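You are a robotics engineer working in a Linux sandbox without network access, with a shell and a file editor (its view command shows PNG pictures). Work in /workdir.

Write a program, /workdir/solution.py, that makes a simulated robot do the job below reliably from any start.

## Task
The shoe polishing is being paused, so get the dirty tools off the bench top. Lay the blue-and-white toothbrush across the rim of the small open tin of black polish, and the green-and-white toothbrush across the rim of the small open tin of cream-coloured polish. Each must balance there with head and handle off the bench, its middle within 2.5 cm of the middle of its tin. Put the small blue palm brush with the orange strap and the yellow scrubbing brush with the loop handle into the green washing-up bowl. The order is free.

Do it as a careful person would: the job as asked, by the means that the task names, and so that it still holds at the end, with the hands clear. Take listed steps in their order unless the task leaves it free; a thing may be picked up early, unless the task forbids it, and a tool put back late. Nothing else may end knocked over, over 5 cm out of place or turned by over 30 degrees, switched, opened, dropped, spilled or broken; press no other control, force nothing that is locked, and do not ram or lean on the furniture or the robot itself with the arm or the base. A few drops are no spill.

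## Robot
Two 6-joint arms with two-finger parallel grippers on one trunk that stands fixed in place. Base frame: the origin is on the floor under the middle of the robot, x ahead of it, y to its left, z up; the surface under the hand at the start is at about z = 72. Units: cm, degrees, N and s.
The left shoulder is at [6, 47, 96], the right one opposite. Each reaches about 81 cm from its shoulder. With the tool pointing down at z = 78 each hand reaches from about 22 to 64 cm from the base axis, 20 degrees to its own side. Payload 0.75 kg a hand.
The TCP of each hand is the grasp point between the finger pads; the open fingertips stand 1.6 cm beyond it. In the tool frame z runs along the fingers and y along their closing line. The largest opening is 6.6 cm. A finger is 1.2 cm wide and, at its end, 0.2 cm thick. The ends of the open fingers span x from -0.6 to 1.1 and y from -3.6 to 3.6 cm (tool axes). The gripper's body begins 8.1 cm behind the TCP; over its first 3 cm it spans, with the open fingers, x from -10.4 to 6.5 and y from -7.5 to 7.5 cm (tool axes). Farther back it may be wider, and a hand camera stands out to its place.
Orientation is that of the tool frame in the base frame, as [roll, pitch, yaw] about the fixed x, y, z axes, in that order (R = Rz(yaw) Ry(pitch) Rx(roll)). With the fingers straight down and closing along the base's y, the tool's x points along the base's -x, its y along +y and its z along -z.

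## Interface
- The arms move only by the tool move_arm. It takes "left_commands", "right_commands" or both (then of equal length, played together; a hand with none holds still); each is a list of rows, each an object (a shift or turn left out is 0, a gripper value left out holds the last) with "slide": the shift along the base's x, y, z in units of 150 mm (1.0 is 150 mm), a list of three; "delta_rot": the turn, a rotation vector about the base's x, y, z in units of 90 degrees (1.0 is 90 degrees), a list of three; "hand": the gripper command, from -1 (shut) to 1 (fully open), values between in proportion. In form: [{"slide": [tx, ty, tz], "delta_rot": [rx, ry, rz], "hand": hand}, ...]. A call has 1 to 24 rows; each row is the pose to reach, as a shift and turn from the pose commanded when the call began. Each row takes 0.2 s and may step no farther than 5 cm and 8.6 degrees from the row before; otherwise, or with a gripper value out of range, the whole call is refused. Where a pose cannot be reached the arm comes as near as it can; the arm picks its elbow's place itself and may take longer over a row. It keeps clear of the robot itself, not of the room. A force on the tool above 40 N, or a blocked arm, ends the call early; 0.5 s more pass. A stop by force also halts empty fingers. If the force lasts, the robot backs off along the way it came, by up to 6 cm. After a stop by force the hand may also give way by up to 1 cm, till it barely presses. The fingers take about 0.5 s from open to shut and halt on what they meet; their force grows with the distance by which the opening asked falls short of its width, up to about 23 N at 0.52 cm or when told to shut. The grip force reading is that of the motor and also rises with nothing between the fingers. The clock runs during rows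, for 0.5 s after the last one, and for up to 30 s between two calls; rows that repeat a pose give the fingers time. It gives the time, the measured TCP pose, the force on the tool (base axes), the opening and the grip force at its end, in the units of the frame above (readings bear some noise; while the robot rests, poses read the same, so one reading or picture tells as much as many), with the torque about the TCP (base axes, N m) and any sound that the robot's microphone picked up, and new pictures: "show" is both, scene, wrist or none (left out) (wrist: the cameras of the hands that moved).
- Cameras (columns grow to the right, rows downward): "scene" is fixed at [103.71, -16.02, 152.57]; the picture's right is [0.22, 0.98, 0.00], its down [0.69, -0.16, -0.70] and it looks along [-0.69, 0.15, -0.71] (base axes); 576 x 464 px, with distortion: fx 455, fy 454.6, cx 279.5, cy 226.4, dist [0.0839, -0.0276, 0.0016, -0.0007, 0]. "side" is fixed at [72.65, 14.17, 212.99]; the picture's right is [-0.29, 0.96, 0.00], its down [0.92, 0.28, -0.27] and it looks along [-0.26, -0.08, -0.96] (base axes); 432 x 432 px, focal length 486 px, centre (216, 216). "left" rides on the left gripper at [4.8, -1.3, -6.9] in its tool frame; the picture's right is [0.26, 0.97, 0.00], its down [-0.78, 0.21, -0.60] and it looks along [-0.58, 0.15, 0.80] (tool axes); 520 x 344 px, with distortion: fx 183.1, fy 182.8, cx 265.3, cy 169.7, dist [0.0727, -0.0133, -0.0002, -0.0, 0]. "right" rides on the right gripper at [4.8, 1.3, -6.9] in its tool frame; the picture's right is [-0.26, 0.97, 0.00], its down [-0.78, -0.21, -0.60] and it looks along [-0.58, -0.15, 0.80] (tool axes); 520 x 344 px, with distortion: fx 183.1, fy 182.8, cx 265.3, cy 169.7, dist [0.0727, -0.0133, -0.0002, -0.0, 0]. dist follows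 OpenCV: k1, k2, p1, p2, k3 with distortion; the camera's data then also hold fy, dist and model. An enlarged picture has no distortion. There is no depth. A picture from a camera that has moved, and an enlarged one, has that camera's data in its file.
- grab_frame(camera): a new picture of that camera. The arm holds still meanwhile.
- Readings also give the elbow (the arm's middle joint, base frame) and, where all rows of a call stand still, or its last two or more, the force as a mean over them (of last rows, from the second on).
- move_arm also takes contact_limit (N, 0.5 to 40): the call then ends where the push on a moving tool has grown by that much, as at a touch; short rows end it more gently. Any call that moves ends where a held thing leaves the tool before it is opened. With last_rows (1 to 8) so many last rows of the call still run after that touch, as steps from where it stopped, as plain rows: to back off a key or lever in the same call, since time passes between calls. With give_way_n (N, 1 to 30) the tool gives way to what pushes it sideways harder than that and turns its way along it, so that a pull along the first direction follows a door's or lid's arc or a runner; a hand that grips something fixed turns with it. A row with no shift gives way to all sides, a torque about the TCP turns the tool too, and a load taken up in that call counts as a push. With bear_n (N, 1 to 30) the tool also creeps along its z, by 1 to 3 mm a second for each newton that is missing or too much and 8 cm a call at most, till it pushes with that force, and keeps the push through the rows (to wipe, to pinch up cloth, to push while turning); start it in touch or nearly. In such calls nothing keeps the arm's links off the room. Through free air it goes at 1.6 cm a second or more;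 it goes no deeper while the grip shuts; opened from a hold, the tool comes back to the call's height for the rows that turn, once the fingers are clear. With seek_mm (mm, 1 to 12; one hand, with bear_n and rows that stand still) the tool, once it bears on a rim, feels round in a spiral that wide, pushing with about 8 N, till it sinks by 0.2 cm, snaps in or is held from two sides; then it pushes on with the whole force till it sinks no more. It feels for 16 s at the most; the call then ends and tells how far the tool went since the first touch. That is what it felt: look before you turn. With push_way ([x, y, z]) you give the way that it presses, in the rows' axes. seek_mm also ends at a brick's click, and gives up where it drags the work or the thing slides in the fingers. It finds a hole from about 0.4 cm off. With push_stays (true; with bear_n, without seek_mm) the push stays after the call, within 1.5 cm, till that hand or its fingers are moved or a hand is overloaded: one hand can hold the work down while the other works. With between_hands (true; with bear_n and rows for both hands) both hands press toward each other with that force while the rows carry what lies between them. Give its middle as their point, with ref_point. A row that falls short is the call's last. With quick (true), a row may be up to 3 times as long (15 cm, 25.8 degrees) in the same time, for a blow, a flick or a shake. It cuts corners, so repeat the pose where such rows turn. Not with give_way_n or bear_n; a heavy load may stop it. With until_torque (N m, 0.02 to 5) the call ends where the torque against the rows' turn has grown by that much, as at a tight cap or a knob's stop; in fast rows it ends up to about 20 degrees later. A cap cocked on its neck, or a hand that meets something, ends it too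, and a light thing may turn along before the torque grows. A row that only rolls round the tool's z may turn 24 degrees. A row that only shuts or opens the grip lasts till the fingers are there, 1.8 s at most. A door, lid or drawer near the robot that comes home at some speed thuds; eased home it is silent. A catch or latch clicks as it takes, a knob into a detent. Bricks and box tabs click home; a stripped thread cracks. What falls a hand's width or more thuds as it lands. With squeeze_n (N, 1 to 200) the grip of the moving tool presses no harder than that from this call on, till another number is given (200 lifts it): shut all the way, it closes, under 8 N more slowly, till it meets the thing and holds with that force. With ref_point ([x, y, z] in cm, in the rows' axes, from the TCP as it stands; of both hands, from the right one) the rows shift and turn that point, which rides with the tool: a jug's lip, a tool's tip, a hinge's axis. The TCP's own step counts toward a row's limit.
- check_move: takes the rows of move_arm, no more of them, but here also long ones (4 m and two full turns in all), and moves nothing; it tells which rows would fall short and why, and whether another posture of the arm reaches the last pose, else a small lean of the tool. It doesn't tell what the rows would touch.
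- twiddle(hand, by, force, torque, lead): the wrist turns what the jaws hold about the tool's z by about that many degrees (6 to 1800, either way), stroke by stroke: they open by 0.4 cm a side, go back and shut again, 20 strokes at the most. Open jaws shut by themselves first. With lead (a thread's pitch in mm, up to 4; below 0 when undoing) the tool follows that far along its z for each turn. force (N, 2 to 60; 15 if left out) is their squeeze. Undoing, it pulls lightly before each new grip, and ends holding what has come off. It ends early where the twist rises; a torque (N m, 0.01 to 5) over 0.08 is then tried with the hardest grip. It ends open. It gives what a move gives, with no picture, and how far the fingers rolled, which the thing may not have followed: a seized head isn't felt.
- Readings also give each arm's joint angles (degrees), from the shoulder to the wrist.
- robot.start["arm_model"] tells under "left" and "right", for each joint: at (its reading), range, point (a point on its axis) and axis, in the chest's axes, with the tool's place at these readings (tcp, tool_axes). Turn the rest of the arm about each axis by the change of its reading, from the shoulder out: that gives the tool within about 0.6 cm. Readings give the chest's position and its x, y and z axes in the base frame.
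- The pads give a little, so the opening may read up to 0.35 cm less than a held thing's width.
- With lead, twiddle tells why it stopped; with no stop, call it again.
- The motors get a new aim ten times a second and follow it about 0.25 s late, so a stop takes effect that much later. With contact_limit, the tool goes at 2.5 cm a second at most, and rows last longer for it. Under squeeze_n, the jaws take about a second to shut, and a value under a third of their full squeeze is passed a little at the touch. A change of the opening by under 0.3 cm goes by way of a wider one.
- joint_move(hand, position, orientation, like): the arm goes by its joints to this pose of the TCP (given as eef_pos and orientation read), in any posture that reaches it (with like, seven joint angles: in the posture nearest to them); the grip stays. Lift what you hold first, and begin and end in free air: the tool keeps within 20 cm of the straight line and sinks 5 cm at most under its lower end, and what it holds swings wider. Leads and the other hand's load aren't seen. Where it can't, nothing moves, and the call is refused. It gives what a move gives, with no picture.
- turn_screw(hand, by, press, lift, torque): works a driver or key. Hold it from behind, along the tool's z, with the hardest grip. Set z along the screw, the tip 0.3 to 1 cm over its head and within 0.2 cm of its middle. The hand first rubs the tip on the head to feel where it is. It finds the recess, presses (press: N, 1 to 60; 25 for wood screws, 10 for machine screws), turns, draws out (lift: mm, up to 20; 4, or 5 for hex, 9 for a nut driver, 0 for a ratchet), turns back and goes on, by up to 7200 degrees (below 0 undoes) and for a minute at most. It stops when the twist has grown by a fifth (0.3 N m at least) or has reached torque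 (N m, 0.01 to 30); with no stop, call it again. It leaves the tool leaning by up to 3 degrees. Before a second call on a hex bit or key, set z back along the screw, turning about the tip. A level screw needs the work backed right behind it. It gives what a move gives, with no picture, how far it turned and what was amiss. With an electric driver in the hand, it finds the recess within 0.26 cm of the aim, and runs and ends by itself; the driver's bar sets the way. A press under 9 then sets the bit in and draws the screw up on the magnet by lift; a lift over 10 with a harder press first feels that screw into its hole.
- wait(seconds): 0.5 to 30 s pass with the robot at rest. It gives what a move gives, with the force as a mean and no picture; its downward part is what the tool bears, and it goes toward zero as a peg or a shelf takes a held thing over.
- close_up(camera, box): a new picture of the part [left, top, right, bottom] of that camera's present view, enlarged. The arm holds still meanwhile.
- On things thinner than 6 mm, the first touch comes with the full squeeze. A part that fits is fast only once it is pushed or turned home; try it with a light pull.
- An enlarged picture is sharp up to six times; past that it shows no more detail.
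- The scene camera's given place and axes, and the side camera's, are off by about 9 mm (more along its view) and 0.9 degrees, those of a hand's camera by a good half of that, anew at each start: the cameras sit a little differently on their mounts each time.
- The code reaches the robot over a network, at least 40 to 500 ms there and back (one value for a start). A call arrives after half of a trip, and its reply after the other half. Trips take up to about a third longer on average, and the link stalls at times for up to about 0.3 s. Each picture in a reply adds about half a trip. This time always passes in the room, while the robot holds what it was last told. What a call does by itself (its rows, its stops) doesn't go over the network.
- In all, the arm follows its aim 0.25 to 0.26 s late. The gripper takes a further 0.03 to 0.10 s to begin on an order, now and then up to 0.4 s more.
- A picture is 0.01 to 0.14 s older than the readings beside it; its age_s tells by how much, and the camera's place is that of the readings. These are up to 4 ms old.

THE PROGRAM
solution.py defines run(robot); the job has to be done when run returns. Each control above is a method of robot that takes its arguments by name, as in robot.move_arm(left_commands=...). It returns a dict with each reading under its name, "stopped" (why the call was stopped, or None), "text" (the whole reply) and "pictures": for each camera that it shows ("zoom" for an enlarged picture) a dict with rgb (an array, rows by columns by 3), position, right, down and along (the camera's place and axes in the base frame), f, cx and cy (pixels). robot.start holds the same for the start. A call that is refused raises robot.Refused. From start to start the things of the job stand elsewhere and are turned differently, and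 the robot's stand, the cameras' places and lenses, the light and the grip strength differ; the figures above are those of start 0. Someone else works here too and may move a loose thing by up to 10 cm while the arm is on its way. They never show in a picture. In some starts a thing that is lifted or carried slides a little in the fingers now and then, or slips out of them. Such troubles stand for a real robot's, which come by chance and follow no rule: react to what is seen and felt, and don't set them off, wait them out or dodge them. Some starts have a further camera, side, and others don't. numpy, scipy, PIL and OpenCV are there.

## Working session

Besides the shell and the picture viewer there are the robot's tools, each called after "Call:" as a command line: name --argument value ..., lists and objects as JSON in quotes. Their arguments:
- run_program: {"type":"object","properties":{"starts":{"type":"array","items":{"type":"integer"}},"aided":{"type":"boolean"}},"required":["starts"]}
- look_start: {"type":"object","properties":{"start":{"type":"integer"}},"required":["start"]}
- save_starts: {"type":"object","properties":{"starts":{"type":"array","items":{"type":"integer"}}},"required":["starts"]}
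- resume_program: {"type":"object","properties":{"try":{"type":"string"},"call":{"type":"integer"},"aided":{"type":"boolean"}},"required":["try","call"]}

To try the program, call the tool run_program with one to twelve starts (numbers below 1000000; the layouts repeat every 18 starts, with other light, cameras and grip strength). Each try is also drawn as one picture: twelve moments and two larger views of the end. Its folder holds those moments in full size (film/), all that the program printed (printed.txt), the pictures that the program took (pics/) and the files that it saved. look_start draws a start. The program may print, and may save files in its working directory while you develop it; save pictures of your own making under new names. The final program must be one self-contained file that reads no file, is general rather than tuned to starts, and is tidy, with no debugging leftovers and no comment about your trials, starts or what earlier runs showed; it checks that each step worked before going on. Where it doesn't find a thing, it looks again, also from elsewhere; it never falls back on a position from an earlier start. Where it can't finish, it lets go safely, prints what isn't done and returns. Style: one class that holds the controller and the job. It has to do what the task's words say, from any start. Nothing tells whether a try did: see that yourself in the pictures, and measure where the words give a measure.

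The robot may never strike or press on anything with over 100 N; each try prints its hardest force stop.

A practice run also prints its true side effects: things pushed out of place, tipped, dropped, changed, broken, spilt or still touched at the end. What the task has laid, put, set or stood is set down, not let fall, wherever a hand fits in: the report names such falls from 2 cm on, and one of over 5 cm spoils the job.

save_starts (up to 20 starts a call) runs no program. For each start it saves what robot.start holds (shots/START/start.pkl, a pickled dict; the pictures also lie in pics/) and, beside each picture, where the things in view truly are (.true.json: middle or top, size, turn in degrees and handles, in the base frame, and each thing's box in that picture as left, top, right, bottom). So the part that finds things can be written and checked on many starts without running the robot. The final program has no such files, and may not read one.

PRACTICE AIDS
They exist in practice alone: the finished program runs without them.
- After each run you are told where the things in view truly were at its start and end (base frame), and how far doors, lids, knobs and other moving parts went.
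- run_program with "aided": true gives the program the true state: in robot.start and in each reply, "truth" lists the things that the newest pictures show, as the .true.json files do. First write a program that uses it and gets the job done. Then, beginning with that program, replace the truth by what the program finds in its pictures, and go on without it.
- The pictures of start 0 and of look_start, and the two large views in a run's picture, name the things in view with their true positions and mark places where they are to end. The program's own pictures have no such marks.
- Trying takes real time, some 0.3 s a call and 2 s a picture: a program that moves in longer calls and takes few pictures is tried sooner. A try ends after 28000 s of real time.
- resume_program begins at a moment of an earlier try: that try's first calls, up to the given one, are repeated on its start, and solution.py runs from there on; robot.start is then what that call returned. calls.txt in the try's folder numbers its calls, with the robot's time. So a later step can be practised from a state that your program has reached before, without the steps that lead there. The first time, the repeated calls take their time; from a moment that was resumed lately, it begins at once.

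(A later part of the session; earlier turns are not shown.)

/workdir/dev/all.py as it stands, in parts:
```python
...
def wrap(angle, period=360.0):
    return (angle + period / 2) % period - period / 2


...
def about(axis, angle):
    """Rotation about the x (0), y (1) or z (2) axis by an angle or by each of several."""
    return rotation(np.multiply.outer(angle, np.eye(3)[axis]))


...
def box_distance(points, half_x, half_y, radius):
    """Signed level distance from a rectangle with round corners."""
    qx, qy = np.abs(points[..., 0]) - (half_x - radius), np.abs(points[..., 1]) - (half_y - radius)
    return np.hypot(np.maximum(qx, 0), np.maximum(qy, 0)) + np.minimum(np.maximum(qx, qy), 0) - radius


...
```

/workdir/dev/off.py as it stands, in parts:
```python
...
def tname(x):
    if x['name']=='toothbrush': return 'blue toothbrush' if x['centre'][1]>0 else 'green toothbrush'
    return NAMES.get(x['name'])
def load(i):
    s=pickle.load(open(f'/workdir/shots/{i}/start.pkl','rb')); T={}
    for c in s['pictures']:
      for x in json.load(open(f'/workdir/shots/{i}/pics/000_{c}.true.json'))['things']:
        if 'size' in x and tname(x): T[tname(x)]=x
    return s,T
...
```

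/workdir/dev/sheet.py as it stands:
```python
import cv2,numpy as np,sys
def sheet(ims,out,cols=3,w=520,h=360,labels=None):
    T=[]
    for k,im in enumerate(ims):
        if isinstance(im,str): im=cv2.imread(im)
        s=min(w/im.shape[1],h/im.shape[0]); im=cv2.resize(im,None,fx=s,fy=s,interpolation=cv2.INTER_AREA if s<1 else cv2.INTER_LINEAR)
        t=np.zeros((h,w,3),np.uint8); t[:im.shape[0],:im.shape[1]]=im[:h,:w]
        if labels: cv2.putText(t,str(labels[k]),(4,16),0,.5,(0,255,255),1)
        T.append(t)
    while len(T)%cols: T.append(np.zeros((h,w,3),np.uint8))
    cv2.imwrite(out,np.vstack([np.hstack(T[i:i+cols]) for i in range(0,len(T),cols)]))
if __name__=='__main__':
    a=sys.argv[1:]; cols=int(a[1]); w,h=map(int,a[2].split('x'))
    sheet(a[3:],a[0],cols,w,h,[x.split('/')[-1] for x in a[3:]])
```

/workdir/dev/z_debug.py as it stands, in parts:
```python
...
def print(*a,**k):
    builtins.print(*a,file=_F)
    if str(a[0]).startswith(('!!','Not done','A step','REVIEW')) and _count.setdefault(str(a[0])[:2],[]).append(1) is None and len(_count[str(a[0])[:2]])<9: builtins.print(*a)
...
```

Call:
run_program --starts '[33,34,35,36,37,38,39,40,41,42,43,44]' --aided true

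```text
start 33: the program ran to its end; ended at 264 s after 143 calls; force stops 0; side effects: none; picture: runs/013_start33/film.png
truly, at the start (base frame, cm): toothbrush middle [46.2, 42.6, 72.8], turned -90.0 degrees; tin of black polish middle [53.9, 34.8, 73.0], turned -11.0 degrees; toothbrush middle [45.4, -43.3, 72.8], turned -90.0 degrees; tin of clear polish middle [57.8, -25.5, 73.0], turned 95.0 degrees; blue palm brush middle [38.1, 37.6, 73.4], turned -153.0 degrees; washing up bowl middle [34.5, 3.2, 79.5], turned 96.0 degrees; scrubbing brush middle [29.9, -32.5, 76.2], turned 129.0 degrees
truly, at the end (base frame, cm): toothbrush middle [53.9, 34.9, 74.8], turned -69.0 degrees; tin of black polish middle [54.2, 34.8, 73.0], turned -11.0 degrees; toothbrush middle [57.5, -26.3, 74.8], turned -82.0 degrees; tin of clear polish middle [57.6, -25.6, 73.0], turned 96.0 degrees; blue palm brush middle [32.9, 7.7, 73.8], turned -141.0 degrees; washing up bowl middle [34.5, 3.2, 79.5], turned 96.0 degrees; scrubbing brush middle [34.8, -1.2, 76.6], turned -131.0 degrees; shoe cleaner spray trigger middle [56.0, -48.1, 90.0], turned to -0.0 degrees (shut 0.0, open 20.0); shoe cleaner spray middle [57.0, -51.0, 83.2], turned -70.0 degrees; sponge middle [60.0, -40.0, 73.6]
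truly, parts that move: shoe cleaner spray trigger turns from 0 (shut) to 20 (open) degrees: -0 at the start, -0 to -0 on the way, -0 at the end
REVIEW []

start 34: the program ran to its end; ended at 386 s after 244 calls; force stops 0; side effects: none; picture: runs/013_start34/film.png
truly, at the start (base frame, cm): toothbrush middle [38.2, 37.9, 72.8], turned -90.0 degrees; tin of black polish middle [52.3, 29.6, 73.0], turned 1.0 degrees; toothbrush middle [41.8, -44.4, 72.8], turned -90.0 degrees; tin of clear polish middle [52.8, -29.5, 73.0], turned 128.0 degrees; blue palm brush middle [27.5, 24.6, 73.4], turned 10.0 degrees; washing up bowl middle [35.0, 0.8, 79.5], turned -94.0 degrees; scrubbing brush middle [32.2, -24.0, 76.2], turned -161.0 degrees; shoe cleaner spray trigger middle [55.9, -48.1, 90.0], turned to -0.0 degrees (shut 0.0, open 20.0)
truly, at the end (base frame, cm): toothbrush middle [51.4, 28.9, 74.8], turned -100.0 degrees; tin of black polish middle [52.3, 29.6, 73.0], turned 2.0 degrees; toothbrush middle [52.1, -30.0, 74.8], turned -109.0 degrees; tin of clear polish middle [53.0, -29.4, 73.0], turned 129.0 degrees; blue palm brush middle [35.2, 20.2, 73.4], turned 15.0 degrees; washing up bowl middle [35.0, 0.8, 79.5], turned -94.0 degrees; scrubbing brush middle [34.9, -2.8, 76.6], turned -138.0 degrees; shoe cleaner spray trigger middle [55.9, -48.1, 90.0], turned to -0.0 degrees (shut 0.0, open 20.0); shoe cleaner spray middle [57.0, -51.0, 83.2], turned -70.0 degrees; sponge middle [60.0, -40.0, 73.6]
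truly, parts that move: shoe cleaner spray trigger turns from 0 (shut) to 20 (open) degrees: -0 at the start, -0 to -0 on the way, -0 at the end
!! #9 pick  the palm brush has moved
!! no plan palm brush
REVIEW ['palm brush']
!! no plan palm brush
REVIEW ['palm brush']
!! no plan palm brush
REVIEW ['palm brush']
Not done: the palm brush isn't at the bowl (the palm brush can't be seen).

start 35: the program ran to its end; ended at 262 s after 152 calls; force stops 0; side effects: none; picture: runs/013_start35/film.png
truly, at the start (base frame, cm): toothbrush middle [36.3, 36.2, 72.8], turned -90.0 degrees; tin of black polish middle [52.7, 44.6, 73.0], turned -166.0 degrees; toothbrush middle [45.5, -35.9, 72.8], turned -90.0 degrees; tin of clear polish middle [60.6, -17.3, 73.0], turned 156.0 degrees; blue palm brush middle [30.4, 27.8, 73.4], turned 103.0 degrees; washing up bowl middle [37.0, 5.8, 79.5], turned 174.0 degrees; scrubbing brush middle [30.7, -32.3, 76.2], turned 46.0 degrees; shoe cleaner spray trigger middle [56.0, -43.1, 90.0], turned to -0.0 degrees (shut 0.0, open 20.0)
truly, at the end (base frame, cm): toothbrush middle [52.2, 43.9, 74.8], turned -71.0 degrees; tin of black polish middle [52.8, 44.6, 73.0], turned -166.0 degrees; toothbrush middle [61.3, -17.3, 74.8], turned 0.0 degrees; tin of clear polish middle [60.4, -17.4, 73.0], turned 155.0 degrees; blue palm brush middle [39.6, 7.0, 73.8], turned -36.0 degrees; washing up bowl middle [37.0, 5.8, 79.5], turned 174.0 degrees; scrubbing brush middle [30.5, 6.9, 76.6], turned 70.0 degrees; shoe cleaner spray trigger middle [56.0, -43.1, 90.0], turned to -0.0 degrees (shut 0.0, open 20.0); shoe cleaner spray middle [57.0, -46.0, 83.2], turned -70.0 degrees; sponge middle [60.0, -35.0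, 73.6]
truly, parts that move: shoe cleaner spray trigger turns from 0 (shut) to 20 (open) degrees: -0 at the start, -0 to -0 on the way, -0 at the end
REVIEW []

start 36: the program ran to its end; ended at 288 s after 168 calls; force stops 0; side effects: none; picture: runs/013_start36/film.png
truly, at the start (base frame, cm): toothbrush middle [41.6, 25.9, 72.8], turned -90.0 degrees; tin of black polish middle [48.0, 38.3, 73.0], turned 102.0 degrees; toothbrush middle [42.9, -40.1, 72.8], turned -90.0 degrees; tin of clear polish middle [54.3, -29.2, 73.0], turned -44.0 degrees; blue palm brush middle [34.0, 40.1, 73.4], turned -28.0 degrees; washing up bowl middle [38.8, -3.0, 79.5], turned 175.0 degrees; scrubbing brush middle [32.7, -33.6, 76.2], turned -47.0 degrees; shoe cleaner spray trigger middle [56.0, -48.1, 90.0], turned to -0.0 degrees (shut 0.0, open 20.0)
truly, at the end (base frame, cm): toothbrush middle [48.2, 37.8, 74.8], turned -70.0 degrees; tin of black polish middle [48.2, 38.3, 73.0], turned 102.0 degrees; toothbrush middle [55.2, -26.4, 75.0], turned -109.0 degrees; tin of clear polish middle [54.3, -29.2, 73.0], turned -44.0 degrees; blue palm brush middle [34.5, -0.2, 73.8], turned -65.0 degrees; washing up bowl middle [38.8, -3.0, 79.5], turned 175.0 degrees; scrubbing brush middle [42.9, -3.8, 76.6], turned 53.0 degrees; shoe cleaner spray trigger middle [56.0, -48.1, 90.0], turned to -0.0 degrees (shut 0.0, open 20.0); shoe cleaner spray middle [57.0, -51.0, 83.2], turned -70.0 degrees; sponge middle [60.0, -40.0, 73.6]
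truly, parts that move: shoe cleaner spray trigger turns from 0 (shut) to 20 (open) degrees: -0 at the start, -0 to -0 on the way, -0 at the end
!! #114 send slipped green toothbrush
!! no plan green toothbrush
REVIEW ['green toothbrush']
!! no plan green toothbrush
!! no plan green toothbrush
REVIEW ['green toothbrush']
!! no plan green toothbrush
!! no plan green toothbrush
REVIEW ['green toothbrush']
Not done: the green toothbrush isn't at the cream tin (no way to move it is clear).

start 37: the program ran to its end; ended at 276 s after 146 calls; force stops 0; side effects: none; picture: runs/013_start37/film.png
truly, at the start (base frame, cm): toothbrush middle [42.2, 37.9, 72.8], turned -90.0 degrees; tin of black polish middle [50.3, 39.6, 73.0], turned 114.0 degrees; toothbrush middle [37.5, -31.5, 72.8], turned -90.0 degrees; tin of clear polish middle [50.1, -22.8, 73.0], turned 166.0 degrees; blue palm brush middle [30.2, 32.8, 73.4], turned 24.0 degrees; washing up bowl middle [40.0, 0.0, 79.5], turned -90.0 degrees; scrubbing brush middle [29.0, -38.4, 76.2], turned -72.0 degrees; shoe cleaner spray trigger middle [56.0, -48.1, 90.0], turned to -0.0 degrees (shut 0.0, open 20.0)
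truly, at the end (base frame, cm): toothbrush middle [49.8, 39.0, 74.8], turned -80.0 degrees; tin of black polish middle [50.3, 39.6, 73.0], turned 113.0 degrees; toothbrush middle [49.3, -23.1, 74.8], turned -101.0 degrees; tin of clear polish middle [49.7, -22.9, 73.0], turned 166.0 degrees; blue palm brush middle [38.6, 4.4, 73.8], turned 30.0 degrees; washing up bowl middle [40.0, 0.0, 79.5], turned -90.0 degrees; scrubbing brush middle [40.3, -4.4, 76.6], turned 44.0 degrees; shoe cleaner spray trigger middle [56.0, -48.1, 90.0], turned to -0.0 degrees (shut 0.0, open 20.0); shoe cleaner spray middle [57.0, -51.0, 83.2], turned -70.0 degrees; sponge middle [60.0, -40.0, 73.6]
truly, parts that move: shoe cleaner spray trigger turns from 0 (shut) to 20 (open) degrees: -0 at the start, -0 to -0 on the way, -0 at the end
REVIEW []

start 38: the program ran to its end; ended at 233 s after 149 calls; force stops 0; side effects: none; picture: runs/013_start38/film.png
truly, at the start (base frame, cm): toothbrush middle [48.2, 28.6, 72.8], turned -90.0 degrees; tin of black polish middle [58.8, 21.6, 73.0], turned 86.0 degrees; toothbrush middle [51.5, -40.2, 72.8], turned -90.0 degrees; tin of clear polish middle [65.9, -26.3, 73.0], turned 106.0 degrees; blue palm brush middle [31.4, 27.0, 73.4], turned -176.0 degrees; washing up bowl middle [37.5, -6.1, 79.5], turned -92.0 degrees; scrubbing brush middle [34.7, -47.8, 76.2], turned -91.0 degrees; shoe cleaner spray trigger middle [61.0, -53.1, 90.0], turned to -0.0 degrees (shut 0.0, open 20.0)
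truly, at the end (base frame, cm): toothbrush middle [58.7, 21.2, 74.8], turned -70.0 degrees; tin of black polish middle [58.4, 21.8, 73.0], turned 86.0 degrees; toothbrush middle [66.6, -26.5, 74.8], turned 0.0 degrees; tin of clear polish middle [65.9, -26.3, 73.0], turned 106.0 degrees; blue palm brush middle [37.3, -0.6, 73.8], turned 136.0 degrees; washing up bowl middle [37.5, -6.1, 79.5], turned -92.0 degrees; scrubbing brush middle [37.5, -10.9, 76.6], turned -44.0 degrees; shoe cleaner spray trigger middle [61.0, -53.1, 90.0], turned to -0.0 degrees (shut 0.0, open 20.0); shoe cleaner spray middle [62.0, -56.0, 83.2], turned -70.0 degrees
truly, parts that move: shoe cleaner spray trigger turns from 0 (shut) to 20 (open) degrees: -0 at the start, -0 to -0 on the way, -0 at the end
REVIEW []

start 39: the program ran to its end; ended at 282 s after 185 calls; force stops 0; side effects: none; picture: runs/013_start39/film.png
truly, at the start (base frame, cm): toothbrush middle [41.9, 26.2, 72.8], turned -90.0 degrees; tin of black polish middle [52.9, 28.1, 73.0], turned 63.0 degrees; toothbrush middle [50.9, -38.1, 72.8], turned -90.0 degrees; tin of clear polish middle [68.1, -30.5, 73.0], turned -8.0 degrees; blue palm brush middle [33.0, 22.4, 73.4], turned 64.0 degrees; washing up bowl middle [45.0, -12.6, 79.5], turned 3.0 degrees; scrubbing brush middle [33.1, -44.3, 76.2], turned 100.0 degrees; shoe cleaner spray trigger middle [60.9, -53.1, 90.0], turned to -0.0 degrees (shut 0.0, open 20.0)
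truly, at the end (base frame, cm): toothbrush middle [52.5, 27.6, 74.8], turned -80.0 degrees; tin of black polish middle [52.8, 28.1, 73.0], turned 63.0 degrees; toothbrush middle [67.8, -31.1, 74.8], turned -151.0 degrees; tin of clear polish middle [68.3, -30.5, 73.0], turned -8.0 degrees; blue palm brush middle [51.0, -9.8, 73.8], turned 46.0 degrees; washing up bowl middle [45.0, -12.6, 79.5], turned 3.0 degrees; scrubbing brush middle [41.3, -13.7, 76.6], turned 137.0 degrees; shoe cleaner spray trigger middle [60.9, -53.1, 90.0], turned to -0.0 degrees (shut 0.0, open 20.0); shoe cleaner spray middle [62.0, -56.0, 83.2], turned -70.0 degrees
truly, parts that move: shoe cleaner spray trigger turns from 0 (shut) to 20 (open) degrees: -0 at the start, -0 to -0 on the way, -0 at the end
REVIEW []

start 40: the program ran to its end; ended at 272 s after 155 calls; force stops 0; side effects: none; picture: runs/013_start40/film.png
truly, at the start (base frame, cm): toothbrush middle [42.8, 43.7, 72.8], turned -90.0 degrees; tin of black polish middle [49.8, 36.8, 73.0], turned 68.0 degrees; toothbrush middle [41.5, -26.6, 72.8], turned -90.0 degrees; tin of clear polish middle [52.8, -22.2, 73.0], turned -174.0 degrees; blue palm brush middle [35.1, 29.3, 73.4], turned 136.0 degrees; washing up bowl middle [41.6, 0.8, 79.5], turned -179.0 degrees; scrubbing brush middle [28.2, -22.7, 76.2], turned 133.0 degrees; bamboo lacing stick middle [62.0, 22.5, 72.2], turned 65.0 degrees; striped lace middle [72.9, 39.7, 75.0]; white sneaker middle [74.1, 34.5, 77.3], turned -54.0 degrees
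truly, at the end (base frame, cm): toothbrush middle [49.3, 36.2, 74.8], turned -100.0 degrees; tin of black polish middle [50.0, 36.8, 73.0], turned 68.0 degrees; toothbrush middle [51.9, -22.5, 74.8], turned -110.0 degrees; tin of clear polish middle [52.9, -22.1, 73.0], turned -173.0 degrees; blue palm brush middle [47.9, -1.1, 73.8], turned -29.0 degrees; washing up bowl middle [41.6, 0.8, 79.5], turned -179.0 degrees; scrubbing brush middle [38.7, 0.2, 76.6], turned 60.0 degrees; shoe cleaner spray trigger middle [55.9, -43.1, 90.0], turned to -0.0 degrees (shut 0.0, open 20.0); shoe cleaner spray middle [57.0, -46.0, 83.2], turned -70.0 degrees; sponge middle [60.0, -35.0, 73.6]
truly, parts that move: shoe cleaner spray trigger turns from 0 (shut) to 20 (open) degrees: -0 at the start, -0 to -0 on the way, -0 at the end
!! #9 pick  the palm brush has moved
!! #14 pick  the palm brush has moved
REVIEW []

start 41: the program ran to its end; ended at 225 s after 152 calls; force stops 0; side effects: none; picture: runs/013_start41/film.png
truly, at the start (base frame, cm): toothbrush middle [38.7, 36.4, 72.8], turned -90.0 degrees; tin of black polish middle [53.9, 32.6, 73.0], turned 97.0 degrees; toothbrush middle [47.1, -29.5, 72.8], turned -90.0 degrees; tin of clear polish middle [57.9, -24.6, 73.0], turned -96.0 degrees; blue palm brush middle [31.9, 40.2, 73.4], turned -43.0 degrees; washing up bowl middle [41.9, -0.6, 79.5], turned 84.0 degrees; scrubbing brush middle [31.6, -38.5, 76.2], turned 44.0 degrees; bamboo lacing stick middle [62.0, 17.5, 72.2], turned 65.0 degrees
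truly, at the end (base frame, cm): toothbrush middle [53.1, 32.2, 74.8], turned -91.0 degrees; tin of black polish middle [54.0, 32.6, 73.0], turned 97.0 degrees; toothbrush middle [57.5, -25.3, 74.8], turned -100.0 degrees; tin of clear polish middle [57.5, -24.8, 73.0], turned -95.0 degrees; blue palm brush middle [39.8, 4.0, 73.8], turned -156.0 degrees; washing up bowl middle [41.5, 0.2, 79.5], turned 84.0 degrees; scrubbing brush middle [41.4, -5.2, 76.6], turned 40.0 degrees; shoe cleaner spray trigger middle [55.9, -48.1, 90.0], turned to -0.0 degrees (shut 0.0, open 20.0); shoe cleaner spray middle [57.0, -51.0, 83.2], turned -70.0 degrees; sponge middle [60.0, -40.0, 73.6]
truly, parts that move: shoe cleaner spray trigger turns from 0 (shut) to 20 (open) degrees: -0 at the start, -0 to -0 on the way, -0 at the end
REVIEW []

start 42: the program ran to its end; ended at 236 s after 149 calls; force stops 0; side effects: none; picture: runs/013_start42/film.png
truly, at the start (base frame, cm): toothbrush middle [40.0, 34.9, 72.8], turned -90.0 degrees; tin of black polish middle [49.7, 24.9, 73.0], turned -149.0 degrees; toothbrush middle [40.7, -40.8, 72.8], turned -90.0 degrees; tin of clear polish middle [65.1, -23.4, 73.0], turned -32.0 degrees; blue palm brush middle [33.7, 32.4, 73.4], turned -55.0 degrees; washing up bowl middle [40.0, 0.0, 79.5], turned -90.0 degrees; scrubbing brush middle [29.2, -28.4, 76.2], turned -151.0 degrees; bamboo lacing stick middle [62.0, 17.5, 72.2], turned 65.0 degrees
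truly, at the end (base frame, cm): toothbrush middle [48.9, 24.2, 74.8], turned -91.0 degrees; tin of black polish middle [49.7, 25.0, 73.0], turned -150.0 degrees; toothbrush middle [65.6, -24.0, 74.8], turned 0.0 degrees; tin of clear polish middle [64.8, -23.6, 73.0], turned -33.0 degrees; blue palm brush middle [39.4, 6.2, 73.8], turned -58.0 degrees; washing up bowl middle [40.0, 0.0, 79.5], turned -90.0 degrees; scrubbing brush middle [40.0, -5.3, 76.6], turned -149.0 degrees; shoe cleaner spray trigger middle [56.0, -48.1, 90.0], turned to -0.0 degrees (shut 0.0, open 20.0); shoe cleaner spray middle [57.0, -51.0, 83.2], turned -70.0 degrees; sponge middle [60.0, -40.0, 73.6]
truly, parts that move: shoe cleaner spray trigger turns from 0 (shut) to 20 (open) degrees: -0 at the start, -0 to -0 on the way, -0 at the end
REVIEW []

start 43: the program ran to its end; ended at 241 s after 154 calls; force stops 0; side effects: none; picture: runs/013_start43/film.png
truly, at the start (base frame, cm): toothbrush middle [41.0, 34.7, 72.8], turned -90.0 degrees; tin of black polish middle [49.0, 32.5, 73.0], turned 2.0 degrees; toothbrush middle [46.8, -28.7, 72.8], turned -90.0 degrees; tin of clear polish middle [60.7, -22.6, 73.0], turned 101.0 degrees; blue palm brush middle [27.3, 35.0, 73.4], turned 147.0 degrees; washing up bowl middle [38.0, 2.0, 79.5], turned 15.0 degrees; scrubbing brush middle [30.4, -43.1, 76.2], turned -21.0 degrees; shoe cleaner spray trigger middle [56.0, -48.1, 90.0], turned to -0.0 degrees (shut 0.0, open 20.0)
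truly, at the end (base frame, cm): toothbrush middle [48.7, 32.4, 74.8], turned -90.0 degrees; tin of black polish middle [49.0, 32.5, 73.0], turned 2.0 degrees; toothbrush middle [60.0, -22.9, 74.8], turned -130.0 degrees; tin of clear polish middle [60.3, -22.7, 73.0], turned 101.0 degrees; blue palm brush middle [45.1, 3.9, 73.8], turned 13.0 degrees; washing up bowl middle [38.0, 2.0, 79.5], turned 15.0 degrees; scrubbing brush middle [33.4, 1.3, 76.6], turned 59.0 degrees; shoe cleaner spray trigger middle [56.0, -48.1, 90.0], turned to -0.0 degrees (shut 0.0, open 20.0); shoe cleaner spray middle [57.0, -51.0, 83.2], turned -70.0 degrees; sponge middle [60.0, -40.0, 73.6]
truly, parts that move: shoe cleaner spray trigger turns from 0 (shut) to 20 (open) degrees: -0 at the start, -0 to -0 on the way, -0 at the end
REVIEW []

start 44: the program ran to its end; ended at 231 s after 143 calls; force stops 0; side effects: none; picture: runs/013_start44/film.png
truly, at the start (base frame, cm): toothbrush middle [36.9, 43.8, 72.8], turned -90.0 degrees; tin of black polish middle [52.6, 36.2, 73.0], turned -59.0 degrees; toothbrush middle [40.7, -37.1, 72.8], turned -90.0 degrees; tin of clear polish middle [49.0, -20.8, 73.0], turned -65.0 degrees; blue palm brush middle [27.9, 35.2, 73.4], turned 151.0 degrees; washing up bowl middle [36.8, 5.5, 79.5], turned -179.0 degrees; scrubbing brush middle [31.6, -36.4, 76.2], turned -91.0 degrees
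truly, at the end (base frame, cm): toothbrush middle [51.8, 36.0, 74.8], turned -100.0 degrees; tin of black polish middle [52.6, 36.2, 73.0], turned -59.0 degrees; toothbrush middle [48.7, -21.3, 74.8], turned -80.0 degrees; tin of clear polish middle [48.9, -20.9, 73.0], turned -65.0 degrees; blue palm brush middle [42.6, 5.5, 73.8], turned -1.0 degrees; washing up bowl middle [36.8, 5.5, 79.5], turned -179.0 degrees; scrubbing brush middle [32.2, 5.5, 76.6], turned -90.0 degrees; shoe cleaner spray trigger middle [56.0, -43.1, 90.0], turned to -0.0 degrees (shut 0.0, open 20.0); shoe cleaner spray middle [57.0, -46.0, 83.2], turned -70.0 degrees; sponge middle [60.0, -35.0, 73.6]
truly, parts that move: shoe cleaner spray trigger turns from 0 (shut) to 20 (open) degrees: -0 at the start, -0 to -0 on the way, -0 at the end
REVIEW []
```

```bash
cd /workdir; sed -n 8,50p runs/013_start34/dbg.txt | cut -c1-200; echo; grep -n "" runs/013_start36/dbg.txt | sed -n '/PLAN green/,$p' | head -70 | cut -c1-200
```

```text
      #1 t12.5 l n15 d[ 5.6  35.19 -1.91] ->[33.08, 44.92, 106.13] F[11.3, -1.8, 5.5] w6.58 
      #3 t16.9 r n14 d[ -0.05 -32.26   0.38] ->[33.16, -44.87, 106.13] F[12.4, 2.3, 5.2] w6.60 
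  #4 seen right spray bottle [ 57.46 -52.36  72.  ] 120 q0.67 v1.00 c0.88  err [ 0.46 -1.36] 10 tilt 0 z [72.0, 94.5] [ 2.13  0.16  0.25 -0.    0.07  0.02]
PLAN palm brush left bowl cost 12.5 take 11.4 [0.33 0.04 2.37] [-0.14 -0.17 -0.98] [32.72  6.97 72.5 ] 297
      #5 t20.4 l n2 d[0 0 0] ->[33.03, 44.97, 106.1] F[6.9, -1.7, 2.7] w6.58 
      #6 t23.6 l n12 d[ -3.63 -18.46 -18.96] ->[29.5, 26.8, 87.82] F[2.7, 0.2, 5.9] w6.58 
  #7 seen left palm brush [27.68 24.57 72.  ] 10 q0.82 v1.00 c1.00  err [0.24 0.02] -1 tilt 0 z [72.0, 74.9] [ 0.52 -1.94 -0.13  0.08  0.06 -0.  ]
      #8 t26.2 l n6 d[-1.49 -2.09 -9.46] ->[27.99, 24.66, 78.29] F[1.2, 0.2, 5.8] w6.58 
  #9 seen left palm brush [35.24 18.85 72.  ] 111 q0.72 v0.41 c0.60  err [ 0.04 -1.35] -84 tilt 0 z [72.0, 74.9] [ 0.63 -2.08 -0.26  0.08  0.05  0.01]
!! #9 pick  the palm brush has moved
      #10 t28.7 l n5 d[0. 0. 4.] ->[27.11, 25.15, 81.18] F[-0.9, 2.1, -9.5] w6.58 
      #11 t30.0 l n3 d[ 0.88 -0.49  1.11] ->[27.93, 24.48, 82.25] F[-2.7, 1.4, -11.0] w6.58 
!! no plan palm brush
      #12 t33.2 l n5 d[0. 0. 4.] ->[28.06, 24.36, 86.27] F[-1.4, 1.2, -9.4] w6.58 
      #13 t36.2 l n11 d[ 5.65 -4.1  15.72] ->[34.18, 20.09, 102.89] F[-13.1, 12.7, -7.7] w6.58 
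      #14 t37.3 l n2 d[0 0 0] ->[34.19, 20.07, 102.91] F[-12.8, 12.3, -6.5] w6.58 
  #15 NOT SEEN left palm brush (18,)
      #16 t40.8 l n11 d[-1.26 24.89  3.08] ->[33.16, 44.69, 105.59] F[12.5, -2.6, 5.7] w6.58 
  #22 NOT SEEN scene palm brush (None,)
  #22 NOT SEEN scene palm brush (None,)
  #22 NOT SEEN scene palm brush (None,)
  #22 NOT SEEN side palm brush (None,)
  #22 NOT SEEN side palm brush (None,)
  #22 NOT SEEN side palm brush (None,)
      #23 t45.6 l n5 d[-3.72 -2.61 -3.6 ] ->[29.3, 42.29, 102.81] F[0.9, 0.3, 4.2] w6.58 
      #24 t46.7 l n2 d[0 0 0] ->[29.28, 42.29, 102.78] F[1.1, 1.2, 3.4] w6.58 
  #25 NOT SEEN left palm brush (None,)
      #26 t49.8 l n9 d[  1.22 -18.89  -0.79] ->[30.35, 23.3, 101.49] F[-10.1, 10.7, -5.4] w6.58 
      #27 t50.9 l n2 d[0 0 0] ->[30.36, 23.28, 101.51] F[-9.6, 9.9, -5.7] w6.58 
  #28 NOT SEEN left palm brush (None,)
      #29 t54.2 l n11 d[21.4   9.39  0.49] ->[51.63, 32.77, 101.65] F[-24.0, 6.4, -9.0] w6.58 
      #30 t55.4 l n2 d[0 0 0] ->[51.65, 32.78, 101.67] F[-23.0, 5.9, -8.3] w6.58 
  #31 NOT SEEN left palm brush (None,)
      #32 t59.0 l n12 d[-14.88 -22.57   0.33] ->[37.11, 10.29, 102.0] F[-13.9, 16.6, -8.3] w6.58 
      #33 t60.1 l n2 d[0 0 0] ->[37.12, 10.27, 102.01] F[-13.3, 16.3, -6.9] w6.58 
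  #34 NOT SEEN left palm brush (None,)
      #35 t64.6 l n15 d[-4.15 34.71  3.99] ->[33.37, 44.57, 106.15] F[12.7, -2.9, 4.1] w6.58 
      #36 t66.3 r n5 d[-3.43  2.77 -4.25] ->[29.6, -42.31, 102.59] F[2.2, -0.5, 4.1] w6.60 
      #37 t67.4 r n2 d[0 0 0] ->[29.58, -42.31, 102.57] F[0.3, -1.2, 3.5] w6.60 
  #38 NOT SEEN right palm brush (None,)
      #39 t70.3 r n9 d[ 1.03 18.89 -0.58] ->[30.48, -23.74, 101.51] F[-9.7, -10.2, -4.8] w6.60 
      #40 t71.4 r n2 d[0 0 0] ->[30.49, -23.72, 101.53] F[-8.6, -9.3, -4.6] w6.60 
  #41 NOT SEEN right palm brush (None,)

127:PLAN green toothbrush right cream tin cost 0.1 take 0.0 [-1.9  0.   1.6] [ 0.  0. -1.] [ 54.25 -29.68  74.  ] 250
128:      #97 t170.2 l n13 d[-14.79   6.18  25.39] ->[34.09, 44.72, 107.04] F[-0.5, 0.8, -7.8] w3.42 
129:      #98 t171.4 r n2 d[0 0 0] ->[33.55, -44.73, 108.75] F[2.9, 1.8, -1.7] w3.83 
130:      #99 t175.3 r n16 d[  9.55   6.24 -22.11] ->[42.48, -38.76, 86.94] F[-12.3, -3.2, 1.6] w3.83 
131:  #100 seen right green toothbrush [ 42.79 -39.83  72.  ] 272 q0.87 v0.78 c1.00  err [ 0.16 -0.01] 1 tilt 0 z [72.0, 73.7] [-0.41 -1.63 -0.63  0.11 -0.01 -0.04]
132:      #101 t177.8 r n6 d[ 0.44  0.54 -9.3 ] ->[43.4, -38.04, 77.85] F[3.0, 0.4, 6.4] w3.83 
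133:  #102 seen right green toothbrush [ 43.02 -40.11  72.  ] 271 q0.89 v0.70 c1.00  err [ 0.13 -0.01] 1 tilt 0 z [72.0, 73.7] [-0.39 -1.52 -0.61  0.11 -0.02 -0.04]
134:      #103 t179.7 r n3 d[-0.5  -0.18  0.  ] ->[42.9, -38.21, 77.61] F[5.3, 1.0, 1.6] w3.83 
135:      #104 t181.3 r n5 d[-0.   -0.01 -2.87] ->[42.86, -38.15, 75.05] F[-1.6, -0.2, 4.9] w3.83 
136:      #105 t182.6 r n3 d[ 0.04 -0.07 -0.35] ->[42.71, -38.24, 74.64] F[-2.3, 0.5, 5.7] w3.83 
137:      #106 t183.8 r n3 d[ 0.19  0.02 -0.35] ->[42.79, -38.29, 74.31] F[-6.1, -1.0, 4.7] w3.83 
138:      #107 t185.0 r n3 d[ 0.11  0.07 -0.35] ->[42.8, -38.34, 73.99] F[-4.0, -1.7, 6.7] w3.83 
139:      #108 t186.2 r n3 d[ 0.1   0.12 -0.35] ->[42.81, -38.27, 73.64] F[-7.6, -1.8, 8.6] w3.78 
140:      #109 t187.5 r n3 d[ 0.09  0.05 -0.35] ->[42.9, -38.28, 73.62] F[-18.0, -6.4, 18.9] w3.74 
141:      #110 t188.7 r n3 d[ 0.   -0.    1.41] ->[42.53, -38.29, 73.66] F[-1.5, -1.3, -6.0] w3.80 
142:  #110 touch -0.017828396735964702
143:      #111 t190.0 r n2 d[0 0 0] ->[42.62, -38.28, 73.69] F[10.4, 1.5, -0.3] w1.26 
144:      #112 t191.6 r n5 d[ 0. -0.  4.] ->[42.58, -38.23, 77.18] F[4.4, 0.8, -10.4] w1.26 
145:  picked, width 1.26
146:  spot cost 0.1 [ 54.17 -29.59  74.  ] 250
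147:      #113 t193.3 r n5 d[ 0. -0.  4.] ->[42.43, -38.26, 81.1] F[-0.6, -0.7, -10.3] w1.26 
148:      #114 t195.6 r n8 d[12.01 10.48  0.08] ->[54.79, -27.67, 82.29] F[-20.2, -7.7, 1.2] w0.01 
149:!! #114 send slipped green toothbrush
150:      #115 t197.2 r n2 d[0 0 0] ->[54.8, -27.67, 82.29] F[-1.2, -0.6, -0.7] w2.38 
151:      #116 t198.9 r n5 d[ 0. -0.  4.] ->[54.5, -27.75, 83.99] F[-1.9, -0.5, -8.9] w2.38 
152:      #117 t200.1 r n3 d[0.3  0.08 2.3 ] ->[54.97, -27.59, 86.34] F[6.8, 4.0, -6.6] w2.38 
153:      #118 t202.8 r n10 d[-3.89 -3.15 15.69] ->[51.96, -30.37, 101.97] F[1.7, 0.7, -7.4] w2.38 
154:      #119 t204.5 r n2 d[0 0 0] ->[51.99, -30.37, 101.98] F[9.5, 2.9, 5.4] w6.60 
155:  #120 NOT SEEN right green toothbrush (18,)
156:      #121 t208.6 r n11 d[-19.07 -14.62   4.05] ->[32.88, -45.01, 108.36] F[12.9, 2.3, 4.5] w6.60 
157:  #127 NOT SEEN scene green toothbrush (None,)
158:  #127 NOT SEEN scene green toothbrush (None,)
159:  #127 NOT SEEN scene green toothbrush (None,)
160:  #127 NOT SEEN side green toothbrush (None,)
161:  #127 NOT SEEN side green toothbrush (None,)
162:  #127 seen side green toothbrush [38.67 12.75 72.  ] 355 q0.84 v0.37 c1.00  err [-16.52  39.13] 102 tilt 15 z [71.8, 78.3] [ 0.42  0.02  0.08 -0.03  0.18 -0.17]
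163:!! no plan green toothbrush
164:== #127 green toothbrush NOT DONE t 208.6 cpu 35
165:      #128 t221.7 r n3 d[ 0.05  0.01 -2.34] ->[32.45, -45.13, 106.54] F[4.6, 0.9, 6.4] w6.60 
166:  #134 NOT SEEN scene bowl (14,)
167:  #134 seen side bowl [38.7  -3.37 72.  ] -5 q0.88 v1.00 c1.00  err [-0.04 -0.43] -1 tilt 0 z [72.0, 87.0] [ 0.43  0.02  0.08 -0.02  0.15 -0.18]
168:  #134 seen side palm brush [34.49 -0.31 72.5 ] 113 q0.93 v1.00 c0.94  err [-0.1  -0.35] -1 tilt 0 z [72.4, 75.3] [ 0.41  0.04  0.13 -0.03  0.09 -0.16]
169:  #134 NOT SEEN scene bowl (14,)
170:  #134 seen side bowl [38.62 -3.42 72.  ] -6 q0.88 v1.00 c1.00  err [-0.12 -0.49] -1 tilt 0 z [72.0, 87.0] [ 0.41  0.04  0.12 -0.02  0.08 -0.17]
171:  #134 seen side scrubbing brush [42.95 -4.28 72.5 ] 53 q0.94 v1.00 c0.98  err [-0.05 -0.66] -0 tilt 0 z [72.4, 80.8] [ 0.4   0.05  0.13 -0.04  0.04 -0.19]
172:  #134 NOT SEEN scene black tin (14,)
173:  #134 NOT SEEN side black tin (14,)
174:  #134 seen side black tin [48.19 38.35 72.  ] 0 q0.80 v0.78 c0.98  err [-0.07 -0.12] 0 tilt 0 z [72.0, 74.0] [ 0.38  0.05  0.14 -0.04  0.06 -0.25]
175:  #134 NOT SEEN scene blue toothbrush (14,)
176:  #134 NOT SEEN side blue toothbrush (14,)
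177:  #134 seen scene blue toothbrush [48.05 37.42 74.  ] -69 q0.88 v1.00 c1.00  err [-0.07 -0.3 ] 0 tilt 4 z [73.9, 75.7] [-0.69 -0.93  0.01  0.58  0.48  0.36]
178:REVIEW ['green toothbrush']
179:!! no plan green toothbrush
180:      #135 t237.5 r n17 d[-3.44 40.19 -4.52] ->[29.45, -5.16, 101.47] F[-11.1, -19.8, -8.6] w6.60 
181:      #136 t238.6 r n2 d[0 0 0] ->[29.45, -5.14, 101.48] F[-10.1, -18.4, -8.2] w6.60 
182:  #137 NOT SEEN right green toothbrush (18,)
183:      #138 t243.5 r n17 d[  3.49 -39.84   4.53] ->[32.76, -44.89, 105.86] F[7.5, 2.5, -1.4] w6.60 
184:  #144 NOT SEEN scene green toothbrush (None,)
185:  #144 NOT SEEN scene green toothbrush (None,)
186:  #144 NOT SEEN scene green toothbrush (None,)
187:  #144 NOT SEEN side green toothbrush (None,)
188:  #144 NOT SEEN side green toothbrush (None,)
189:  #144 seen side green toothbrush [38.53 12.62 72.  ] 174 q0.69 v0.39 c1.00  err [-16.67  39.02] -76 tilt 15 z [71.8, 78.3] [ 0.38  0.05  0.14 -0.04  0.06 -0.24]
190:!! no plan green toothbrush
191:== #144 green toothbrush NOT DONE t 243.5 cpu 56
192:      #145 t255.4 r n3 d[ 0.2  -0.1   0.15] ->[32.73, -44.97, 106.0] F[0.8, 1.7, -4.9] w6.60 
193:  #151 NOT SEEN scene bowl (14,)
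194:  #151 seen side bowl [38.66 -3.56 72.  ] -6 q0.88 v1.00 c1.00  err [-0.14 -0.56] -1 tilt 0 z [72.0, 87.0] [ 0.38  0.05  0.13 -0.04  0.06 -0.23]
195:  #151 seen side palm brush [34.39 -0.51 72.5 ] 114 q0.93 v1.00 c0.94  err [-0.11 -0.38] -1 tilt 0 z [72.4, 75.3] [ 0.38  0.05  0.14 -0.04  0.05 -0.23]
196:  #151 NOT SEEN scene bowl (14,)
```

View /workdir/runs/013_start34/film.png

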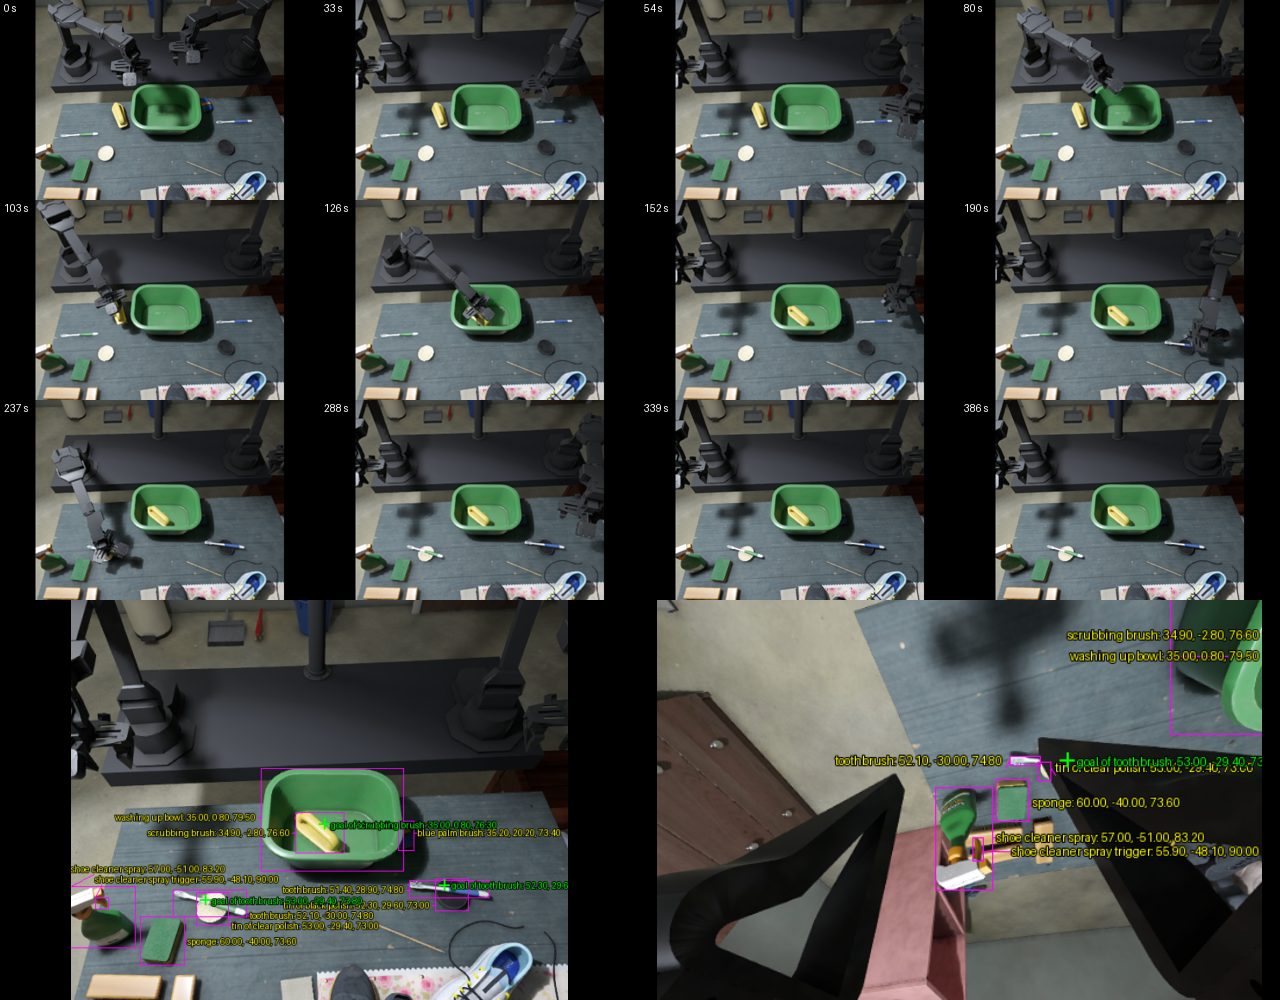

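```bash
cd /workdir/dev; export OMP_NUM_THREADS=1; cat off.py; python3 rp.py 013_start34:9 15 28 34 013_start36:120 127
```

```text
import sys,json,pickle,time; sys.path.insert(0,'/workdir/dev')
from sheet import sheet
exec(compile(''.join(open(f'/workdir/src/{n}.py').read() for n in ('a_head','b_geom','c_models','d_vision','e_plan','f_job')),'/workdir/dev/all.py','exec'))
open('/workdir/dev/all.py','w').write(''.join(open(f'/workdir/src/{n}.py').read() for n in ('a_head','b_geom','c_models','d_vision','e_plan','f_job')))
np.set_printoptions(suppress=True,precision=2,linewidth=200)
NAMES={'washing up bowl':'bowl','blue palm brush':'palm brush','scrubbing brush':'scrubbing brush','tin of black polish':'black tin','tin of clear polish':'cream tin','shoe cleaner spray':'spray bottle'}
def tname(x):
    if x['name']=='toothbrush': return 'blue toothbrush' if x['centre'][1]>0 else 'green toothbrush'
    return NAMES.get(x['name'])
def load(i):
    s=pickle.load(open(f'/workdir/shots/{i}/start.pkl','rb')); T={}
    for c in s['pictures']:
      for x in json.load(open(f'/workdir/shots/{i}/pics/000_{c}.true.json'))['things']:
        if 'size' in x and tname(x): T[tname(x)]=x
    return s,T
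def draw(im,view,model,fit,lie=np.eye(3),col=(0,0,255),r=0):
    for rows in outline(model,fit.origin,about(2,fit.yaw)@lie,view.eye).values():
        for u in project(view,rows[:,:3]): cv2.circle(im,(int(round(u[0])),int(round(u[1]))),r,col,-1)
013_start34 9 palm brush FOUND ['[-6.74  2.75] -12 q0.21 v0.95 c0.00', '[ 0.04 -1.35] -84 q0.72 v0.41 c0.60', '[0.43 0.23] 2 q0.55 v0.59 c0.78', '[0.63 0.38] -14 q0.52 v0.61 c0.74']
013_start34 15 palm brush none ['[-0.72 -1.48] -90 q0.63 v0.69 c0.37', '[0.23 0.21] -3 q0.61 v1.00 c1.00', '[ 2.05 -0.75] -86 q0.58 v0.77 c0.29', '[0.1  0.34] -17 q0.50 v1.00 c1.00']
013_start34 28 palm brush none ['[-0.05  0.24] 2 q0.65 v1.00 c1.00', '[0.02 0.43] -17 q0.53 v1.00 c0.99', '[ 1.95 -0.85] 86 q0.50 v0.96 c0.29', '[0.01 0.63] 17 q0.53 v1.00 c0.99']
013_start34 34 palm brush none ['[41.75 19.05] -30 q0.64 v1.00 c0.00', '[41.77 17.75] -50 q0.63 v1.00 c0.00', '[34.6   9.53] -24 q0.48 v1.00 c0.02', '[34.86  8.73] 4 q0.50 v1.00 c0.00']
013_start36 120 green toothbrush none ['[-0.15 -1.48] 3 q0.60 v0.92 c0.89', '[ 0.04 -0.9 ] 2 q0.66 v0.90 c0.92', '[1.85 5.55] -176 q0.63 v0.60 c0.92', '[1.84 6.39] -174 q0.64 v0.50 c0.98']
013_start36 127 green toothbrush none ['[-1.22 -2.71] -2 q0.53 v1.00 c0.67', '[-31.51  37.12] -161 q0.48 v0.77 c0.99', '[-31.57  42.21] -163 q0.40 v1.00 c0.99', '[-31.93  35.4 ] 16 q0.44 v0.75 c0.98']
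```

View /workdir/dev/a.png

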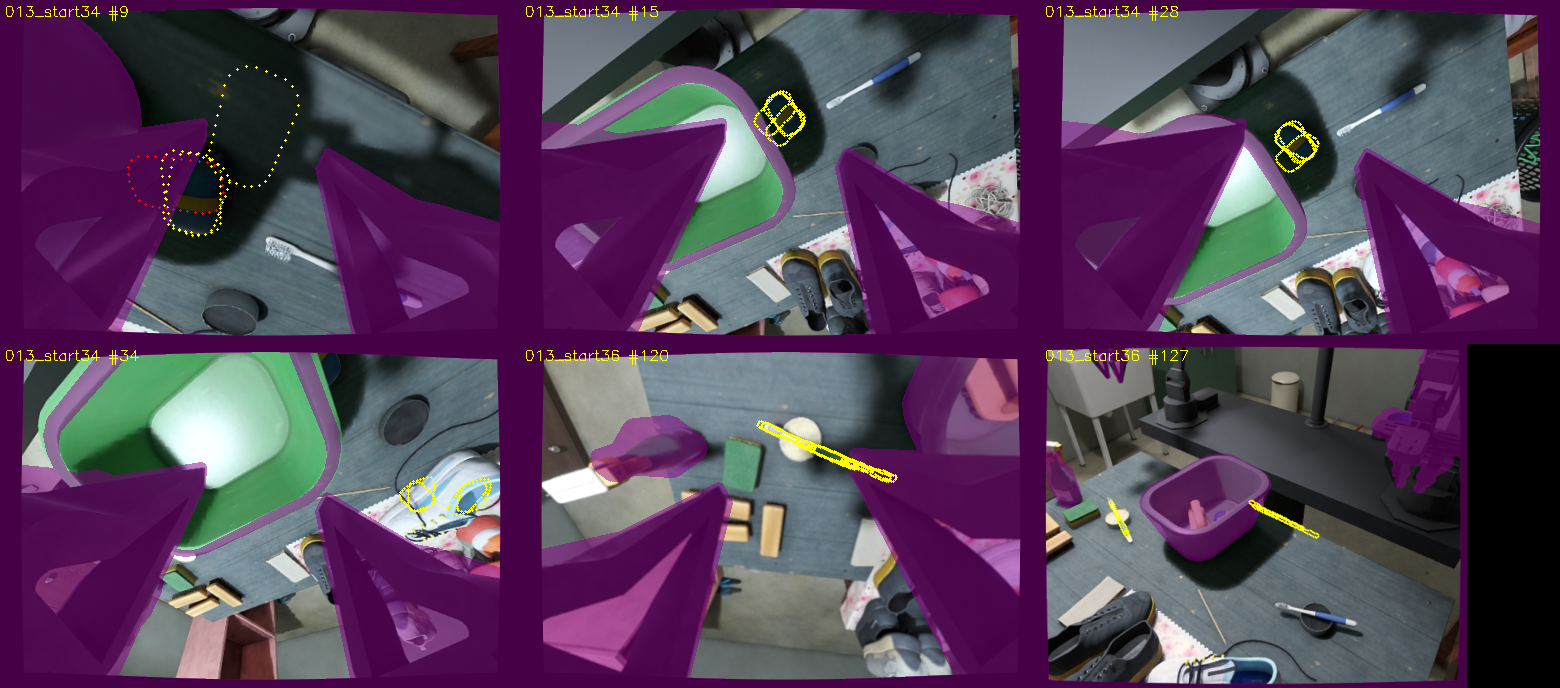

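```bash
cd /workdir/dev; export OMP_NUM_THREADS=1; python3 an.py 006 007 008 009 013 | grep -E "^---|moved" | awk '/^---/{h=$2;next}{print h,$0}' | grep -v -E "\[ *-?0\.[0-9]* +-?0\.[0-9]* " | grep -v "has moved" | cut -c1-110; cat reg.py
```

```text
"""regression over logged searches"""
from rp import *
from multiprocessing import Pool
def one(d):
    S,start=snaps(d); out=[]
    for s in S:
        if s['thing']=='spray bottle' or s['fn']!='search': continue
        if d=='008_start13' and s['call']>200 or d=='006_start1' and s['call']>60: continue
        J=job(s,start); t=J.things[s['thing']]; f=J.search(t,TOPPLED[t.name][0] if s.get('toppled') else SHAPES[t.name],s['view'],s['radius']); x=s['truth'].get(t.name)
        e=None if not f or not x else np.r_[f.origin[:2]-x['centre'][:2],wrap(f.yaw-x['yaw'],t.shape.period or 1e-3)]
        out.append((d,s['call'],t.name,s['view'].source,s['radius'],e,f and (f.quality,f.visible,f.colour)))
    return out
if __name__=='__main__':
    ds=[d.split('/')[-1] for p in sys.argv[1:] for d in sorted(glob.glob('/workdir/runs/'+p+'*'))]
    R=sum(Pool(2).map(one,ds,1),[])
    import os
    old=pickle.load(open('reg.pkl','rb')) if os.path.exists('reg.pkl') else None
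    pickle.dump(R,open('reg.pkl','wb'))
    for n in SHAPES:
        for hand in (1,0):
            r=[x for x in R if x[2]==n and (x[3] in SIDE)==hand]
            if not r: continue
            e=np.array([x[5] for x in r if x[5] is not None]); d=np.hypot(e[:,0],e[:,1])
            print('%-17s %s n%3d found %3d  med %.2f p90 %.2f max %.1f  yaw p90 %.0f'%(n,'hand ' if hand else 'fixed',len(r),len(e),np.median(d),np.percentile(d,90),d.max(),np.percentile(abs(e[:,2]),90)))
    for x in R:
        if x[5] is None and x[3] in SIDE or x[5] is not None and (np.hypot(*x[5][:2])>(1.5 if x[3] in SIDE else 4.5) or abs(x[5][2])>12): print(*x[:6],x[6] and np.array(x[6]))Traceback (most recent call last):
  File "/workdir/dev/an.py", line 16, in <module>
    txt=open(d+'/dbg.txt').read().splitlines()
        ~~~~^^^^^^^^^^^^^^
FileNotFoundError: [Errno 2] No such file or directory: '/workdir/runs/006_start1/dbg.txt'
```

```bash
cd /workdir/dev; export OMP_NUM_THREADS=1; cat > mv.py <<'E'
from off import *
import glob,os
for pat in sys.argv[1:]:
  for d in sorted(glob.glob(f'/workdir/runs/{pat}*'),key=lambda s:(s.split('_')[0],int(s.split('start')[1]))):
    if not os.path.exists(d+'/log.pkl'): continue
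    L,N=pickle.load(open(d+'/log.pkl','rb')); last={}; first={}
    for k,(n,kw,r) in enumerate(L):
        for x in r.get('truth') or []:
            nm=tname(x) if 'centre' in x else None
            if not nm: continue
            if nm in last:
                k0,y=last[nm]; dd=np.array(x['centre'])-y['centre']
                lift=max(x['foot_top_z'][0],y['foot_top_z'][0])>72.2
                if np.linalg.norm(dd)>1.5 and not lift:
                    b=last['bowl'][1]; g=box_distance((np.array(x['centre'])-b['centre'])@about(2,b['yaw']+90*(b['size'][0]<b['size'][1])),17,13,8)
                    print(d.split('/')[-1],nm,'#%d-%d'%(k0,k),np.array(y['centre'][:2]),dd[:2],'%.1f'%np.linalg.norm(dd),'yaw %.0f'%wrap(x.get('yaw',0)-y.get('yaw',0)),'bowl gap %.1f'%g)
            last[nm]=(k,x)
E
python3 mv.py 00 01
```

```text
Traceback (most recent call last):
  File "/workdir/dev/mv.py", line 6, in <module>
    L,N=pickle.load(open(d+'/log.pkl','rb')); last={}; first={}
    ^^^
ValueError: too many values to unpack (expected 2)
```

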